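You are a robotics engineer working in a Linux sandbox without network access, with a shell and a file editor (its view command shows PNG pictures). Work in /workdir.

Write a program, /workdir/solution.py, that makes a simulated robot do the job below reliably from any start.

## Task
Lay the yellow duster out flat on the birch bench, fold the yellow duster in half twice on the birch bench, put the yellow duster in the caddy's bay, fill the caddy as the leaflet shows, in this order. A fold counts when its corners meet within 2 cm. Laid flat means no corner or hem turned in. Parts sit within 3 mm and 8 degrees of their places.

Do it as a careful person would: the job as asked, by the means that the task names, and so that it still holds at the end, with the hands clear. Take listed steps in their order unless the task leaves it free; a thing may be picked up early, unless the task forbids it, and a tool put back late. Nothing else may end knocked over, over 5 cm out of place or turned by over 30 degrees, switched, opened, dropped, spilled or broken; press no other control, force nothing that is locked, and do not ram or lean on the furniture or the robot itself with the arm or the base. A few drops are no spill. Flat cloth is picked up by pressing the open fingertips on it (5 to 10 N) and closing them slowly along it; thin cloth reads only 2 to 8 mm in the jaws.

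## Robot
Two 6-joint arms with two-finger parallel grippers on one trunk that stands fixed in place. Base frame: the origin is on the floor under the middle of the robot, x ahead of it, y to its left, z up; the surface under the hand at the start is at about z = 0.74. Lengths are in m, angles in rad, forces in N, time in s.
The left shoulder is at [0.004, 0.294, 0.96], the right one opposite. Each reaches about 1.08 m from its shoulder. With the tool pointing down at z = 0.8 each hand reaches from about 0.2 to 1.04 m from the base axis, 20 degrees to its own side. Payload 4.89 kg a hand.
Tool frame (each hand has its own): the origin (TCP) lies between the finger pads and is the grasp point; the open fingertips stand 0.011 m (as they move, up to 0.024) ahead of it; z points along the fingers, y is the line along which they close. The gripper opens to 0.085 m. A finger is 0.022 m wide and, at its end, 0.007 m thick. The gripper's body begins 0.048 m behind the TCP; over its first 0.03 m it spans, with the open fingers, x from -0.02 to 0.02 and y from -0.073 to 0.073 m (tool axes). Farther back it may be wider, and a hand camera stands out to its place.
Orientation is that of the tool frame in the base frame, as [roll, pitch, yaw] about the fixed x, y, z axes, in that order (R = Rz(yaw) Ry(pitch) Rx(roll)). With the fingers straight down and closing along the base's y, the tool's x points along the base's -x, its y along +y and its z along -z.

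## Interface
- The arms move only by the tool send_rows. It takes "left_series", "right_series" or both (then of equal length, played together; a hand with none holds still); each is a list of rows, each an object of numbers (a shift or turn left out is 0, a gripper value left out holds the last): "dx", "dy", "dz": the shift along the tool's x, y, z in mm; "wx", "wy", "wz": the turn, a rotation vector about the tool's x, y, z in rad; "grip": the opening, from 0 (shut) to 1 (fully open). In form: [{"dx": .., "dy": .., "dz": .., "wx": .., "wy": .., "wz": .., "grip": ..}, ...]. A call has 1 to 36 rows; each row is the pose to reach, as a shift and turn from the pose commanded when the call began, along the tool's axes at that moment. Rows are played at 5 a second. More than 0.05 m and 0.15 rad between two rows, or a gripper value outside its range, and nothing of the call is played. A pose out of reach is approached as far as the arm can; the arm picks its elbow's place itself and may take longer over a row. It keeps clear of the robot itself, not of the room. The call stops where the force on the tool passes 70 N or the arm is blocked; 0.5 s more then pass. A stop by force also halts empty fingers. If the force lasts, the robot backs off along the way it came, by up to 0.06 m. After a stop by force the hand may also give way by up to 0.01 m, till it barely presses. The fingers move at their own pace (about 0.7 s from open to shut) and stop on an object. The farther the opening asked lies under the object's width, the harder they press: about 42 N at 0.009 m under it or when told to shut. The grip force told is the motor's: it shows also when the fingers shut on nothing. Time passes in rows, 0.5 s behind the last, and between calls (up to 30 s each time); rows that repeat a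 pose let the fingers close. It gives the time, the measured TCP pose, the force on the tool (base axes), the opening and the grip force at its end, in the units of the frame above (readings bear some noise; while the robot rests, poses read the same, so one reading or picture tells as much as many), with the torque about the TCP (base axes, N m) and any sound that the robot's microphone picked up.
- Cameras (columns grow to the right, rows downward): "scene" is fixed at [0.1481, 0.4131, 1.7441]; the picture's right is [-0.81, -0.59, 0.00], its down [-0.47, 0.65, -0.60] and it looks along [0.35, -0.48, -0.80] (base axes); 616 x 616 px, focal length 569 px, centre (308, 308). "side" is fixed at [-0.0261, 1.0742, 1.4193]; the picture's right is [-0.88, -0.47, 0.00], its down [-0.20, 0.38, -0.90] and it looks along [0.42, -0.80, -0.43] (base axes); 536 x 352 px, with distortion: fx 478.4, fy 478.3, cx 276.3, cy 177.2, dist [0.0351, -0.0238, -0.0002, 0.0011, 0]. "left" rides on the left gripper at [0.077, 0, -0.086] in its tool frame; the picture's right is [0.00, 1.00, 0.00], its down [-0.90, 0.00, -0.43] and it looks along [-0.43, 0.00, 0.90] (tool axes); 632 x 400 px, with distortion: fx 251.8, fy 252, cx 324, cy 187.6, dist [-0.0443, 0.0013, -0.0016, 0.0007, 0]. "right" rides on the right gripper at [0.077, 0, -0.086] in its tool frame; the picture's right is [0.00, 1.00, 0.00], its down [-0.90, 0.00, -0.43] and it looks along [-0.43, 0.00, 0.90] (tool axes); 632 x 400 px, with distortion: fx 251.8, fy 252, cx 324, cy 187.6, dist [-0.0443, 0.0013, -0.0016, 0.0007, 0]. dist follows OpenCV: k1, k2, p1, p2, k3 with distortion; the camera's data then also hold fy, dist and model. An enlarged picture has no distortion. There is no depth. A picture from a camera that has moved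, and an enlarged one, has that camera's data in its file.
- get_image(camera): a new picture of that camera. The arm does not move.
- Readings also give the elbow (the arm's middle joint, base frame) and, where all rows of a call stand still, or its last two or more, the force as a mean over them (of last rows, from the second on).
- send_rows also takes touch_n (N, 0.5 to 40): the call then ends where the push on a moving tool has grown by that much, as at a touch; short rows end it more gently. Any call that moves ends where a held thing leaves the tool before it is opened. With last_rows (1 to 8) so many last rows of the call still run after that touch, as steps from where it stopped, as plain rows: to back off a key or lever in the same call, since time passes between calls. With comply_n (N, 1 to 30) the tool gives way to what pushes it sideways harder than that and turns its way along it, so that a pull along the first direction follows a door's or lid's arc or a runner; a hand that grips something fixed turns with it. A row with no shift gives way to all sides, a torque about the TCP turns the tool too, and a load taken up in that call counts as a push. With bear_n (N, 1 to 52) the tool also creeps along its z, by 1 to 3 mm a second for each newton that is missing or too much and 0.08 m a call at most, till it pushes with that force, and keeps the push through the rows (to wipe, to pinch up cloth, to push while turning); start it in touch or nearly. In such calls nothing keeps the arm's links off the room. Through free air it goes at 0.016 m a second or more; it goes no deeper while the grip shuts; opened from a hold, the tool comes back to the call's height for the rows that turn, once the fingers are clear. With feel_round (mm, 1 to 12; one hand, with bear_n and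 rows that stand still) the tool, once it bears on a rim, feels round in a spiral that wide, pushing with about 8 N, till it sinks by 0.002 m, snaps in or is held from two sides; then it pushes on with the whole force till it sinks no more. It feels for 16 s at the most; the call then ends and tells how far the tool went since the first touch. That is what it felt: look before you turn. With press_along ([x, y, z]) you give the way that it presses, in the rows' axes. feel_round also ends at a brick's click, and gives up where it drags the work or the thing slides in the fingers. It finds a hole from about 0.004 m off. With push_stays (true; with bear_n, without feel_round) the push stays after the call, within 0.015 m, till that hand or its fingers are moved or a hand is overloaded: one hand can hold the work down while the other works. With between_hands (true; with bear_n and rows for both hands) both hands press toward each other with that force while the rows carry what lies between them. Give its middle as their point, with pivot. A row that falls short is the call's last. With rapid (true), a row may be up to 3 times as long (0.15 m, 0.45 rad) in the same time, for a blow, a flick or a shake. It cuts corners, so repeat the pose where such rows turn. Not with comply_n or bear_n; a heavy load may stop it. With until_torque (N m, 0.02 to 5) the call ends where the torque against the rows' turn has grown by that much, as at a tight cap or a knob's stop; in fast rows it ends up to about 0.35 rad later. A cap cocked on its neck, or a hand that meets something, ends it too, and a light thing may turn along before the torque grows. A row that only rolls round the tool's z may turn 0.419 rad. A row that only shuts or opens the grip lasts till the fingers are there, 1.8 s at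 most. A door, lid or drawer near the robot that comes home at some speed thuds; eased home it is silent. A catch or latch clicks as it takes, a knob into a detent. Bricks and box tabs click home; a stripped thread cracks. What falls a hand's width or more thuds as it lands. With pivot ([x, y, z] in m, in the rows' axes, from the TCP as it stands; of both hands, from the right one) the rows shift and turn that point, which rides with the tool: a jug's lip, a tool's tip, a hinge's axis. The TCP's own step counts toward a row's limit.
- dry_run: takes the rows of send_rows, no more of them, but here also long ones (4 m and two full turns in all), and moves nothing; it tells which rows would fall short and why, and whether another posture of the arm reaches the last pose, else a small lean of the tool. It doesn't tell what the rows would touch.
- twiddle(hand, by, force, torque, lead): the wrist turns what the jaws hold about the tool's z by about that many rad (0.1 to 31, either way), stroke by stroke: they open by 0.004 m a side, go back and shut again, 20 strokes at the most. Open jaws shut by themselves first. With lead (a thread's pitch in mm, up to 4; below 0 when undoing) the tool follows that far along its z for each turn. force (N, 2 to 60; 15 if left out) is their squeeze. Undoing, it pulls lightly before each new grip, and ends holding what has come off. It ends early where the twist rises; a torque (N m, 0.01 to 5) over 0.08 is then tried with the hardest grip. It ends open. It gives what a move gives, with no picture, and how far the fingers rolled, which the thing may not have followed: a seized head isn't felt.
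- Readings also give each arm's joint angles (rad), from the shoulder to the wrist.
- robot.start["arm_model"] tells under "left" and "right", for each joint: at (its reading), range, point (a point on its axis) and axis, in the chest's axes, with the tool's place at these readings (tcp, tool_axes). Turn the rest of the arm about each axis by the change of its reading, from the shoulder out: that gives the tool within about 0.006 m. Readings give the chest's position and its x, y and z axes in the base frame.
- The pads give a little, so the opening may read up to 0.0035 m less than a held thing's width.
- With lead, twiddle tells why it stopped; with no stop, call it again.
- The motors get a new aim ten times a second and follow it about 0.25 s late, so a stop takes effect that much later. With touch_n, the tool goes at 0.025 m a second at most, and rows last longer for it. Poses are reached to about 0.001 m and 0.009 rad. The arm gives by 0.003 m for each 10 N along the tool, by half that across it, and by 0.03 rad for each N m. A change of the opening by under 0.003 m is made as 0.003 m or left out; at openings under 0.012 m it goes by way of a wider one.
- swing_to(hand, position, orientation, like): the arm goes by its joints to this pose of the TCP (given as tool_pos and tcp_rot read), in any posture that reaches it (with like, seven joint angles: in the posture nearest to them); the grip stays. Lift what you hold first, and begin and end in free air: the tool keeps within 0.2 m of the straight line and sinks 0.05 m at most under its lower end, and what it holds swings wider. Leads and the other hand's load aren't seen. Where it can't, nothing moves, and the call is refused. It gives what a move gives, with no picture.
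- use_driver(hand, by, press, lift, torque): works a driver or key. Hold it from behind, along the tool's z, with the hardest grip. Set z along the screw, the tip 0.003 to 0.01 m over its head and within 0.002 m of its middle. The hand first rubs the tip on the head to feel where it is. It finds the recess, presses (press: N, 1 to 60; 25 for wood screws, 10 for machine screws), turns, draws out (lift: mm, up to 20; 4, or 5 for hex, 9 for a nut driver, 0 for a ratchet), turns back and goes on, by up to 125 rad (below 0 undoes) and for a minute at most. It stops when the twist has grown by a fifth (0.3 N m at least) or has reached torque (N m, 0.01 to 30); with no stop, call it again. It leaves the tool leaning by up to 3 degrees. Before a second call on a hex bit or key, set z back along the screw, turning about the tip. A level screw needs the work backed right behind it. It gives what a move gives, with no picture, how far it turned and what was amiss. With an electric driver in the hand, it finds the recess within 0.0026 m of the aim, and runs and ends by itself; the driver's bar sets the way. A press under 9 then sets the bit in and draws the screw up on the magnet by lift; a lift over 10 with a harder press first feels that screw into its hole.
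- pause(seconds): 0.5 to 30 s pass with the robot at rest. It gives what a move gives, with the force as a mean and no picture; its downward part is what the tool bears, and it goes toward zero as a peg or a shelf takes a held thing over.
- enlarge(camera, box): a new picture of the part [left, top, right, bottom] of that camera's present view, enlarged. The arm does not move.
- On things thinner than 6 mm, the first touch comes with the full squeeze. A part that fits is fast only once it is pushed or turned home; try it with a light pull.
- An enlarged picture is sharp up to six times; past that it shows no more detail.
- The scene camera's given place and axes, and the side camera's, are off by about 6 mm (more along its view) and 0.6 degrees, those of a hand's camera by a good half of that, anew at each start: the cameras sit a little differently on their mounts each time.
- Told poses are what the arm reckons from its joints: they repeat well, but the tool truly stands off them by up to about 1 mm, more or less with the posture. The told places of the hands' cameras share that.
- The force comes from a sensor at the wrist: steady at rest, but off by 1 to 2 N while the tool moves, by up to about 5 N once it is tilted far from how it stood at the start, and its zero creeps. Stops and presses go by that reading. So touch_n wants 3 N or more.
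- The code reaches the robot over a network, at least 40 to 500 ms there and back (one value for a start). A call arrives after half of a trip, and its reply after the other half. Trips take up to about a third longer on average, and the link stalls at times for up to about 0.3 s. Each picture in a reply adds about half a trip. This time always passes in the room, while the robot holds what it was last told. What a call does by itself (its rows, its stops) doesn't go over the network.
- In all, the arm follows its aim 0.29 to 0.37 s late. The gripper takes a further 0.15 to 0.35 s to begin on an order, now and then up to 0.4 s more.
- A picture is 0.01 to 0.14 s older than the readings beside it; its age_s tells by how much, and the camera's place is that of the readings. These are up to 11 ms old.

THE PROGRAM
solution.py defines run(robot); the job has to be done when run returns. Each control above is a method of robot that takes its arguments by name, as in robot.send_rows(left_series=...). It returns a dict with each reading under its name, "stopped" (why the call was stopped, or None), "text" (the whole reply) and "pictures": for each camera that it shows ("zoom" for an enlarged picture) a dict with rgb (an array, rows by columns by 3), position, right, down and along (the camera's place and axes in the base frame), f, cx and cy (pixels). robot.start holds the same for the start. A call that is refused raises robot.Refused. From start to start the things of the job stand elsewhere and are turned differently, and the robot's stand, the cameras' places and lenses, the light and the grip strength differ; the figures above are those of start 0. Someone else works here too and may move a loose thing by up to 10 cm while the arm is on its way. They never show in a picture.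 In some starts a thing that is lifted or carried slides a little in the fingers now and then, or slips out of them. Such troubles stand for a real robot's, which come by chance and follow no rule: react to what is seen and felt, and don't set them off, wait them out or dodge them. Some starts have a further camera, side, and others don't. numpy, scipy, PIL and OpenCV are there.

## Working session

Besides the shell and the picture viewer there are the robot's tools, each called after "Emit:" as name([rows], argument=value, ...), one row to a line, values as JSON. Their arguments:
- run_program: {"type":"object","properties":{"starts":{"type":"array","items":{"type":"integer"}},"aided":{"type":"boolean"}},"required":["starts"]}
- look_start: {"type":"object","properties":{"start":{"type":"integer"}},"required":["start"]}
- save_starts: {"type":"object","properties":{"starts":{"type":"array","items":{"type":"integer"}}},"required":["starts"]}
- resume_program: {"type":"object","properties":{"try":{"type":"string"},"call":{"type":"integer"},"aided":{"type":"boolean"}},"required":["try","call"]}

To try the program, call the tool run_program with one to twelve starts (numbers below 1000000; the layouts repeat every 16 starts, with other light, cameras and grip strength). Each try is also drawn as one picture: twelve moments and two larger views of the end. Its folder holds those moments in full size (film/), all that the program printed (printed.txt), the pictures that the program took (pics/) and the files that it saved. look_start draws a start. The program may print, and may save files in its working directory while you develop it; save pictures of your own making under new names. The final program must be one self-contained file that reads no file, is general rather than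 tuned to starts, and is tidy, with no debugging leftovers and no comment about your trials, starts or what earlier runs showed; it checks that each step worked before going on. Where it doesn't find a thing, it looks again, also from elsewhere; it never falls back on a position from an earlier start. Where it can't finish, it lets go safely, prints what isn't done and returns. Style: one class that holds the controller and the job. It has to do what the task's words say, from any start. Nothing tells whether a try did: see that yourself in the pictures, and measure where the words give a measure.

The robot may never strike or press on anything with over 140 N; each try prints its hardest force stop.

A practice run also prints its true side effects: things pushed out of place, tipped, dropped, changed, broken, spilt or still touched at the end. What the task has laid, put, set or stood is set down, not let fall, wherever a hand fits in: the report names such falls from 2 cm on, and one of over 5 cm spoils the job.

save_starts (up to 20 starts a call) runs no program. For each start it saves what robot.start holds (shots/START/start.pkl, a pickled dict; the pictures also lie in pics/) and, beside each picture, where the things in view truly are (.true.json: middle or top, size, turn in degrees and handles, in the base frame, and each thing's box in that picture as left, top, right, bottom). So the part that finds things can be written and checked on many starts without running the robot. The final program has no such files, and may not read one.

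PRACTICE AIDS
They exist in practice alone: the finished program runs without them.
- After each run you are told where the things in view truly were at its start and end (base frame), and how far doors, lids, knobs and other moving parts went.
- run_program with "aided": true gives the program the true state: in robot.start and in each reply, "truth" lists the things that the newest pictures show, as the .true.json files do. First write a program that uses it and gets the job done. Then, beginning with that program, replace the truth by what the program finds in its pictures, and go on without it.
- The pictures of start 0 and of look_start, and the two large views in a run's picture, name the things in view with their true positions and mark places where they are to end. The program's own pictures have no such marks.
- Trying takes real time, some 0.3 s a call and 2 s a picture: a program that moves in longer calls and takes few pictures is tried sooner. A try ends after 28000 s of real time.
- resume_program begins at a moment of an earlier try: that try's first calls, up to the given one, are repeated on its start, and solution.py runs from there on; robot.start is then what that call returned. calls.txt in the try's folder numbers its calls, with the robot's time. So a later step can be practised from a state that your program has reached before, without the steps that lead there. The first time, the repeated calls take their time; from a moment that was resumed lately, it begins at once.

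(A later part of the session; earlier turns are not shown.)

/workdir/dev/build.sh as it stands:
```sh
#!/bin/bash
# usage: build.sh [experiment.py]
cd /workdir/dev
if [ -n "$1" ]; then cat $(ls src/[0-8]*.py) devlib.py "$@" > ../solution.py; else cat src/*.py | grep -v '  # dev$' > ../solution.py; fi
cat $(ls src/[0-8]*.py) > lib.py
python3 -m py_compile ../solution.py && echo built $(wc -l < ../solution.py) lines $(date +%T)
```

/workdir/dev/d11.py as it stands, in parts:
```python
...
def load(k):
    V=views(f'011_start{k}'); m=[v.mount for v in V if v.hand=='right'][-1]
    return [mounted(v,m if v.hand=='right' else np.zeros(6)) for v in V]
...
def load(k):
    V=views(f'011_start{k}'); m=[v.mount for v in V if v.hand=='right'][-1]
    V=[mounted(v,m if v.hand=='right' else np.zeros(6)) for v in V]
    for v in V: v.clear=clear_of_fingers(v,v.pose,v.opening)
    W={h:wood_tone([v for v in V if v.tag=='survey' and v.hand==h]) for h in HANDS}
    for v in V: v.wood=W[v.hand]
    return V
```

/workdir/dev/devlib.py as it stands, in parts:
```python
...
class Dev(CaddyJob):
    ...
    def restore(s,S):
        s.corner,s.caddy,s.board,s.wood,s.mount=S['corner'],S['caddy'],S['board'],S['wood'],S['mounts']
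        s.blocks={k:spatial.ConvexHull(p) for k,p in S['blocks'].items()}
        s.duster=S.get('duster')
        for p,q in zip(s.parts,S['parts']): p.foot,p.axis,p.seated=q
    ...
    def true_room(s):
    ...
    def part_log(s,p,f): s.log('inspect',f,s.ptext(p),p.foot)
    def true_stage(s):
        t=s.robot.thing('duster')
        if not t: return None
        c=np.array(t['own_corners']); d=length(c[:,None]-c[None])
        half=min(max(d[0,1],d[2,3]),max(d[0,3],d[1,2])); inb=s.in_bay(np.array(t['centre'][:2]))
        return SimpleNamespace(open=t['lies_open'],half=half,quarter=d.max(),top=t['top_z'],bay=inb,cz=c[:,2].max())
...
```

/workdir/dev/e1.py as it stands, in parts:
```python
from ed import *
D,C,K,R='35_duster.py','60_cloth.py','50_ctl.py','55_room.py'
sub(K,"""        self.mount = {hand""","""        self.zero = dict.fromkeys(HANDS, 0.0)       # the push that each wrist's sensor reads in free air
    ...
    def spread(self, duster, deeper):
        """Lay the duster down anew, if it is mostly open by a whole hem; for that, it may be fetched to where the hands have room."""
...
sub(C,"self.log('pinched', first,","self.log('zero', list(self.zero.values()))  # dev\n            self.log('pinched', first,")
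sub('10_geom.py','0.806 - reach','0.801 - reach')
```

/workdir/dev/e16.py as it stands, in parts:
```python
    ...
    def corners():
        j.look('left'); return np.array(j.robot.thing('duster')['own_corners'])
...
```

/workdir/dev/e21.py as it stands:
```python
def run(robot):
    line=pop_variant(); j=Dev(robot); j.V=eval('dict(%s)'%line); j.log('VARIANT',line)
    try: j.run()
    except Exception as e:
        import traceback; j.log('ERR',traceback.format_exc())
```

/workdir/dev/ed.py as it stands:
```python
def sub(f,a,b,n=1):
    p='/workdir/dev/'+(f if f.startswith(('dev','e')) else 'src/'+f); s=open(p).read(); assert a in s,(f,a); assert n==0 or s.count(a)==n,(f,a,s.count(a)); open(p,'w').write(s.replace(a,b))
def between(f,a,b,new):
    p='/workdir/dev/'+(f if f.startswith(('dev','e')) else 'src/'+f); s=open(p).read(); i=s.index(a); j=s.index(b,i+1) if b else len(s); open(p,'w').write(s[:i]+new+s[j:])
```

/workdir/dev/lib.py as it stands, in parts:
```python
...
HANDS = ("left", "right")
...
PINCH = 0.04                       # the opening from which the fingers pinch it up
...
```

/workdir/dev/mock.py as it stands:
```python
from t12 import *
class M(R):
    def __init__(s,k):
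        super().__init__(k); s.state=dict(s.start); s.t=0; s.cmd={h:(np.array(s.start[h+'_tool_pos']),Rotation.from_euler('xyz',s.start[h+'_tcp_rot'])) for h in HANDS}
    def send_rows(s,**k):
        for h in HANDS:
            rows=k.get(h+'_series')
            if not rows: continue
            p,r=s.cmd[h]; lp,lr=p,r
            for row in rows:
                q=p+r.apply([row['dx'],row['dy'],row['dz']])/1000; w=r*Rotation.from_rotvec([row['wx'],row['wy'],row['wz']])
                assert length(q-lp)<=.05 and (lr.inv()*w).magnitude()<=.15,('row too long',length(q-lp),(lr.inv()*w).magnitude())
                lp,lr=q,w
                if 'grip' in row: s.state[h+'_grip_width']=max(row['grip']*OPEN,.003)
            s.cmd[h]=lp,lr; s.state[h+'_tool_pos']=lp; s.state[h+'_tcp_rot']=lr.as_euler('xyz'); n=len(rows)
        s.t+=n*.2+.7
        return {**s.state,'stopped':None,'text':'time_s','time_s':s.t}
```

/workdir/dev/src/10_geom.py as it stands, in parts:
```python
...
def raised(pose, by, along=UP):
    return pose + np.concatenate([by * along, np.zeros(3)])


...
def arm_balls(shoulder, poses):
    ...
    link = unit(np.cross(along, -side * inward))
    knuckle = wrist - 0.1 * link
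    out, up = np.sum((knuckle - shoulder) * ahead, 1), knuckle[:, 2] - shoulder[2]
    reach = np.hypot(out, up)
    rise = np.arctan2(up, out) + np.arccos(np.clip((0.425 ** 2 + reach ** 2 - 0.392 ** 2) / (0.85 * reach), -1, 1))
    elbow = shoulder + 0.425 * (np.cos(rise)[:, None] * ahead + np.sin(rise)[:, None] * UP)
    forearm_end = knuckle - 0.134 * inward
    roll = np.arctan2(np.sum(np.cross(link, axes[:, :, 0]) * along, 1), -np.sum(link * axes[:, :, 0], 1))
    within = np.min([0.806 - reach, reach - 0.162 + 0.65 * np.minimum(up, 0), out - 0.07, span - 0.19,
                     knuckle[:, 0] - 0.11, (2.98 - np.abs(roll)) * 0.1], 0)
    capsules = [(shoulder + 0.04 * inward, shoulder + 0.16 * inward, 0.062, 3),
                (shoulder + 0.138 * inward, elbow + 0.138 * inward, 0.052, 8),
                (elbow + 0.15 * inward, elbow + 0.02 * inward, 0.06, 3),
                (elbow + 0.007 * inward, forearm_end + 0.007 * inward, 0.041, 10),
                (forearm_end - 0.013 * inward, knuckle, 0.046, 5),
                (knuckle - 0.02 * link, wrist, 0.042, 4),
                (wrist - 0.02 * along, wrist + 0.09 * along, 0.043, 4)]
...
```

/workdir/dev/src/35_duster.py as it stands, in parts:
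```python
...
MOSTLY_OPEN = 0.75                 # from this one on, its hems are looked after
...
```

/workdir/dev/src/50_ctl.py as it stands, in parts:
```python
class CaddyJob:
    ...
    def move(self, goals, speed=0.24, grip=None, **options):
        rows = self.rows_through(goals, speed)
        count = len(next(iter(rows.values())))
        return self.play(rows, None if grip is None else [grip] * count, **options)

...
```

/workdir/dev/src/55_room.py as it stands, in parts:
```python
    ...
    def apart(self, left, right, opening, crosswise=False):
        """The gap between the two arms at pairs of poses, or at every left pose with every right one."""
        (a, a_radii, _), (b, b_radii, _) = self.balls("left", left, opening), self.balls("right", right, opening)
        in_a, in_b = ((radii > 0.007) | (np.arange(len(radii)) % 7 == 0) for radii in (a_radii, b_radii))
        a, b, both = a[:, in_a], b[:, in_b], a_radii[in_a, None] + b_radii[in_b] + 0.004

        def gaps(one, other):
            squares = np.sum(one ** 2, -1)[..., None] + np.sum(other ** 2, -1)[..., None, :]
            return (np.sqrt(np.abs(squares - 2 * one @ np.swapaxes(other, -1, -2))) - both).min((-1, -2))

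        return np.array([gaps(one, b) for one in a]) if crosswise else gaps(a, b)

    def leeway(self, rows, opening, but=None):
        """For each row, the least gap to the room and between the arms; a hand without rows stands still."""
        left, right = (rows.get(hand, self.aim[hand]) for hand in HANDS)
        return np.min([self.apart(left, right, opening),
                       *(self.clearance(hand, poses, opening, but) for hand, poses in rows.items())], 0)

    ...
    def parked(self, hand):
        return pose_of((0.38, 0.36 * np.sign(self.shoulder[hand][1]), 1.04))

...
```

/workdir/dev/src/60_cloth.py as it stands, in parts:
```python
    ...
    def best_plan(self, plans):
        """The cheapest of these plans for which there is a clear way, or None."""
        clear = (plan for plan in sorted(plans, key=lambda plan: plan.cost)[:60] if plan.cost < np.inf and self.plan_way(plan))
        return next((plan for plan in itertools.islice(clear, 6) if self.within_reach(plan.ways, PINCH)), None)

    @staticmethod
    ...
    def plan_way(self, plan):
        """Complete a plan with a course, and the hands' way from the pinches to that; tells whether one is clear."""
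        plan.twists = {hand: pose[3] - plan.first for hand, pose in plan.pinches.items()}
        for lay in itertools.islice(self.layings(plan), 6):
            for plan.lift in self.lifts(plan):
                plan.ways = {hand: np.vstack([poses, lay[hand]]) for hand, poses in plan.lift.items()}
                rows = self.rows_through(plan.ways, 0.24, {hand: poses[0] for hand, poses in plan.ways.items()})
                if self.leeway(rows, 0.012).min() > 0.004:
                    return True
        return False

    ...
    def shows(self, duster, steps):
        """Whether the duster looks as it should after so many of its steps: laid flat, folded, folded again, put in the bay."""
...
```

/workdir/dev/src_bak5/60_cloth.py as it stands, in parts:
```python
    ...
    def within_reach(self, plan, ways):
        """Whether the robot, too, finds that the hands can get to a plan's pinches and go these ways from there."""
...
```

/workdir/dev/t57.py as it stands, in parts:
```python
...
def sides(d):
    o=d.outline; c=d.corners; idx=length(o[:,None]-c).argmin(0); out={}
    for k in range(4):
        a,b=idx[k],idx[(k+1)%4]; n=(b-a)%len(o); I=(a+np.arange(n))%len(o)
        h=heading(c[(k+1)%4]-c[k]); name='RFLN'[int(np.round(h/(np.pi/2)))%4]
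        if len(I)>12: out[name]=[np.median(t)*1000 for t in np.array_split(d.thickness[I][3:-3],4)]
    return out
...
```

```bash
cd /workdir/dev; cp src_bak9/* src/; sed -i "s#open(C#open('src/'+C#" e1.py; python3 e1.py && ./build.sh e21.py && grep -n "OVERHANGS\|find_hems" src/*.py; timeout 500 python3 -u t61.py 0 3 4 7 8 13 2>&1 | cut -c1-330
cat > t74.py <<'E'
from mock import *
import pickle,glob,re
from multiprocessing import Pool
def one(d):
    n=int(d[-3:]); out=[d[-3:]]
    V=[pickle.load(open(f,'rb')) for f in sorted(glob.glob(d+'/view*.pkl'))[-1:]]
    for f in sorted(glob.glob(d+'/shape_it*.pkl'),key=lambda f:int(f.split('_it')[1][:-4])):
        tag,steps,t,D=pickle.load(open(f,'rb'))
        if steps or not (D.share>MOSTLY_OPEN or tag=='it0'): continue
        j=Dev(M(n%16)); L=[]; j.log=lambda *a:L.append(a); j.true_room(); j.restore(V[0]['state']); j.V=dict(turn=0); j.note=lambda **k:0
        j.move({h:j.parked(h) for h in HANDS}); j.duster=D.corners.mean(0); t0=time.time(); st=j.duster.copy()
        def see():
            import copy; E=copy.copy(D); s=j.duster-st; E.outline=D.outline+s; E.corners=D.corners+s; return E
        j.see_duster=see; j.carry=lambda p:p
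        try: p=j.spread(D,0); out.append('%s:%.2f%s %d/%.0f,c%.1f,%.0fs'%(tag[2:],D.share,''.join(a[-1] for a in L if a[0]=='plan'),sum(a[0]=='hem' for a in L),p.gap*1000,p.cost,time.time()-t0))
        except RuntimeError as e: out.append(tag+str(e))
    return ' | '.join(out)
if __name__=='__main__':
    for r in Pool(2).imap(one,sorted(glob.glob('/workdir/runs/054_*'))): print(r)
E
timeout 500 python3 -u t74.py 2>&1 | tail -14
```

```text
built 2175 lines 08:42:19
src/35_duster.py:71:def find_hems(duster):
src/60_cloth.py:272:        for first, last in find_hems(duster):
0 4 lane 0.98 0 X 0 d0[ -10. -246.] E0.29,c0.5 0 d0[ -10. -246.] E0.29,c0.5 0 D[-24.  87.] 0 E0.29,c0.6 0 E0.29,c0.5 1 t1 t1 1 t1 1 E0.29,c0.5 2 s167.0 2 s-10.0 2 s12.0 2 G 3 s131.0 3 B 4 t450 cpu 15
3 4 lane 0.87 0 X 0 D[-25. -71.] 0 E0.29,c0.4 0 D[  4. 110.] 0 E0.29,c0.4 0 E0.29,c0.4 1 t1 t1 1 t1 1 F 2 s332.0 2 s-10.0 2 s12.0 2 G 3 s131.0 3 B 4 t433 cpu 6
4 4 lane 0.94 0 X 0 d0[ -10. -246.] E0.29,c0.4 0 d0[ -10. -246.] E0.29,c0.4 0 D[-24.  87.] 0 E0.29,c0.6 0 E0.29,c0.4 1 t1 t1 1 t1 1 F 2 s237.0 2 s-10.0 2 s12.0 2 G 3 s131.0 3 B 4 t442 cpu 7
7 4 lane 0.89 0 X 0 D[ -2. -60.] 0 E0.29,c0.4 0 D[  4. 110.] 0 E0.29,c0.4 0 E0.29,c0.4 1 t1 t1 1 t1 1 F 2 s307.0 2 s-10.0 2 s12.0 2 G 3 s131.0 3 B 4 t432 cpu 7
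8 4 lane 0.96 0 X 0 d0[ -10. -246.] E0.29,c0.4 0 d0[ -10. -246.] E0.29,c0.4 0 D[-24.  87.] 0 E0.29,c0.5 0 E0.29,c0.4 1 t1 t1 1 t1 1 F 2 s212.0 2 s-10.0 2 s12.0 2 G 3 s131.0 3 B 4 t441 cpu 7
13 4 lane 1.00 0 X 0 d0[ -10. -246.] E0.24,c1.2 0 d0[ -10. -246.] E0.24,c1.2 0 D[-24.  87.] 0 E0.24,c1.2 0 E0.24,c1.2 1 t1 t1 1 t1 1 F 2 s132.0 2 s-10.0 2 s12.0 2 G 3 s131.0 3 B 4 t444 cpu 17
148 | 0:0.22 1/156,c0.4,1s | 2:0.94 1/173,c0.6,2s | 3:0.95 1/174,c0.6,2s | 4:0.96 2/170,c0.4,3s | 5:0.95 2/169,c1.9,2s | 6:0.97 2/168,c0.5,3s | 18:0.87 7/164,c0.4,10s | 19:0.90 6/159,c2.1,5s | 20:0.82 1/155,c0.6,1s | 21:0.82 1/155,c0.6,1s | 22:0.95 1/159,c0.4,2s | 23:0.95 1/166,c0.5,2s | 24:0.87 1/161,c1.7,1s | 25:0.81 3/170,c1.0,3s | 26:0.83 7/157,c-0.0,6s
150 | 0:0.30 1/120,c0.5,1s | 1:0.90 2/155,c0.6,4s | 2:0.80 12/178,c0.4,12s | 4:0.87 2/162,c2.5,2s | 5:0.95 5/162,c4.5,5s | 6:0.97 8/155,c0.6,8s | 8:0.96 1/168,c0.6,3s
151 | 0:0.30 1/131,c0.4,1s | 1:0.90 5/153,c0.4,6s | 2:0.83 1/168,c1.3,1s | 3:0.94 5/153,c3.9,5s | 4:0.93H 15/172,c1.5,14s | 5:0.81 1/170,c1.2,1s | 6:0.93 9/160,c-0.3,7s | 7:0.94 7/170,c-0.3,6s | 9:0.92 4/166,c1.7,4s | 10:0.94 2/166,c1.3,2s | 11:0.96 8/171,c0.5,8s | 20:0.77H 40/87,c1.2,41s | 21:0.78H 42/0,c0.0,43s | 26:0.82 2/163,c0.6,3s
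152 | 0:0.26 1/143,c0.4,2s | 2:0.82 18/128,c0.6,21s | 3:0.82 1/167,c0.4,2s | 4:0.93 1/174,c0.5,2s | 5:0.96 1/174,c0.5,2s | 6:0.95 1/172,c0.4,3s | 18:0.80h0 25/108,c0.7,31s | 19:0.81 1/166,c0.4,2s | 20:0.82 1/169,c0.4,2s | 21:0.95 1/168,c-0.3,1s
154 | 0:0.28 1/84,c7.7,12s
155 | 0:0.24 1/103,c1.0,1s | 3:0.95 1/162,c0.5,1s | 4:0.97 1/157,c-0.3,1s
156 | 0:0.26 1/132,c0.6,1s | 2:0.82 16/120,c0.8,17s | 3:0.84 1/168,c0.9,1s | 4:0.87 8/169,c2.9,7s | 5:0.87 2/172,c1.0,2s | 24:0.78 1/171,c0.5,2s | 25:0.78 1/171,c0.5,2s | 26:0.92 1/154,c-0.3,1s | 27:0.84 6/165,c-0.3,7s | 28:0.94 1/169,c0.4,1s | 29:0.95 1/169,c0.4,1s | 30:0.92 2/165,c0.8,2s | 31:0.87 2/177,c0.4,3s | 32:0.91 4/162,c-0.1,5s | 33:0.95 5/163,c0.1,6s | 34:0.94 2/168,c1.1,2s
157 | 0:0.31 1/87,c1.7,5s | 12:0.82 2/162,c0.7,2s | 13:0.94 1/161,c2.5,1s | 14:0.95 1/172,c2.6,1s | 15:0.94 2/162,c2.2,2s | 16:0.94 1/163,c2.0,1s | 17:0.79 1/167,c1.5,1s | 18:0.79 1/167,c1.5,1s | 19:0.94 1/164,c1.2,1s | 20:0.89 13/162,c0.4,15s
159 | 0:0.28 1/105,c0.5,1s | 1:0.88 1/170,c0.6,3s | 2:0.87 1/175,c1.4,1s | 3:0.85 9/162,c1.7,9s | 4:0.92 2/170,c2.2,2s | 5:0.87 1/154,c2.8,1s | 6:0.87 1/154,c2.8,1s | 7:0.87 6/163,c0.6,7s | 9:0.96 1/164,c0.7,2s
```

```bash
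cd /workdir/dev; cat > e2.py <<'E'
from ed import *
C='60_cloth.py'
sub('10_geom.py','0.801 - reach','0.806 - reach')
sub(C,"""        return next((plan for plan in itertools.islice(clear, 6) if self.within_reach(plan.ways, PINCH)), None)
""","""        for plan in itertools.islice(clear, 6):
            ways = {hand: np.vstack([pinch, raised(pinch, -0.01), plan.ways[hand]]) for hand, pinch in plan.pinches.items()}
            if self.within_reach(ways, PINCH):
                return plan
        return None
""")
sub('devlib.py',"    def true_stage(s):","""    def shows(s,d,steps):
        if steps==1 and s.V.get('lax'): return d.share>.935 and d.gap<.014 and d.sides.min()>.25
        return super().shows(d,steps)
    def flatten(s,d,flat,strokes):
        if flat and s.V.get('lax') and d.share>.96 and abs(d.skew)<.01: return 0
        return super().flatten(d,flat,strokes)
    def true_stage(s):""")
E
python3 e2.py; ./build.sh e21.py;  timeout 500 python3 -u t61.py 0 8 13 10 2>&1 | cut -c1-330
```

```text
built 2185 lines 08:51:37
0 4 lane 0.98 0 X 0 d0[ -10. -246.] E0.29,c0.5 0 d0[ -10. -246.] E0.29,c0.5 0 D[-24.  87.] 0 E0.29,c0.6 0 E0.29,c0.5 1 t1 t1 1 t1 1 E0.29,c0.5 2 s167.0 2 s-10.0 2 s12.0 2 G 3 s131.0 3 B 4 t450 cpu 14
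8 4 lane 0.96 0 X 0 d0[ -10. -246.] E0.29,c0.4 0 d0[ -10. -246.] E0.29,c0.4 0 D[-24.  87.] 0 E0.29,c0.5 0 E0.29,c0.4 1 t1 t1 1 t1 1 F 2 s212.0 2 s-10.0 2 s12.0 2 G 3 s131.0 3 B 4 t441 cpu 7
13 4 lane 1.00 0 X 0 d0[ -10. -246.] E0.24,c1.2 0 d0[ -10. -246.] E0.24,c1.2 0 D[-24.  87.] 0 E0.24,c1.2 0 E0.24,c1.2 1 t1 t1 1 t1 1 F 2 s132.0 2 s-10.0 2 s12.0 2 G 3 s131.0 3 B 4 t439 cpu 16
10 4 lane 0.96 0 X 0 d0[ -10. -246.] E0.29,c0.4 0 d0[ -10. -246.] E0.29,c0.4 0 D[-24.  87.] 0 E0.29,c0.6 0 E0.29,c0.4 1 t1 t1 1 t1 1 F 2 s207.0 2 s-10.0 2 s12.0 2 G 3 s131.0 3 B 4 t441 cpu 6
```

```bash
cd /workdir/dev; cat > e3.py <<'E'
from ed import *
sub('55_room.py',"b_radii[in_b] + 0.004","b_radii[in_b]")
sub('60_cloth.py',"""                if self.leeway(rows, 0.012).min() > 0.004:
""","""                close = 0 < plan.gap < WIDE and self.apart(rows["left"], rows["right"], 0.012).min() < 0.01
                if self.leeway(rows, 0.012).min() > 0.004 and not close:
""")
E
python3 e3.py; ./build.sh e21.py;  timeout 100 python3 -u t61.py 0 8 2>&1 | cut -c1-330; sed -i "s/if steps or not (D.share>MOSTLY_OPEN or tag=='it0')/if tag!='it0'/" t74.py; timeout 100 python3 -u t74.py | tr '\n' ' '
python3 - <<'E'
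V=['turn=.4','turn=0']*6
open('/workdir/dev/queue.txt','w').write(''.join('%s,peek=1,lax=1,limit=24,fill=0\n'%v for v in V))
E
```

```text
built 2186 lines 08:52:15
0 4 lane 0.98 0 X 0 d0[ -10. -246.] E0.29,c0.5 0 d0[ -10. -246.] E0.29,c0.5 0 D[-24.  87.] 0 E0.29,c0.6 0 E0.29,c0.5 1 t1 t1 1 t1 1 F 2 s167.0 2 s-10.0 2 s12.0 2 G 3 s131.0 3 B 4 t432 cpu 7
8 4 lane 0.96 0 X 0 d0[ -10. -246.] E0.29,c0.4 0 d0[ -10. -246.] E0.29,c0.4 0 D[-24.  87.] 0 E0.29,c0.5 0 E0.29,c0.4 1 t1 t1 1 t1 1 F 2 s212.0 2 s-10.0 2 s12.0 2 G 3 s131.0 3 B 4 t440 cpu 8
148 | 0:0.22 1/156,c0.4,1s 150 | 0:0.30 1/120,c0.5,1s 151 | 0:0.30 1/131,c0.4,1s 152 | 0:0.26 1/143,c0.4,2s 154 | 0:0.28 1/89,c2.3,3s 155 | 0:0.24 1/103,c1.0,1s 156 | 0:0.26 1/132,c0.6,1s 157 | 0:0.31 1/114,c1.4,3s 159 | 0:0.28 1/105,c0.5,1s 160 | 0:0.27 1/159,c0.7,1s 161 | 0:0.27 1/100,c0.3,1s 162 | 0:0.27 1/130,c5.9,1s 
```

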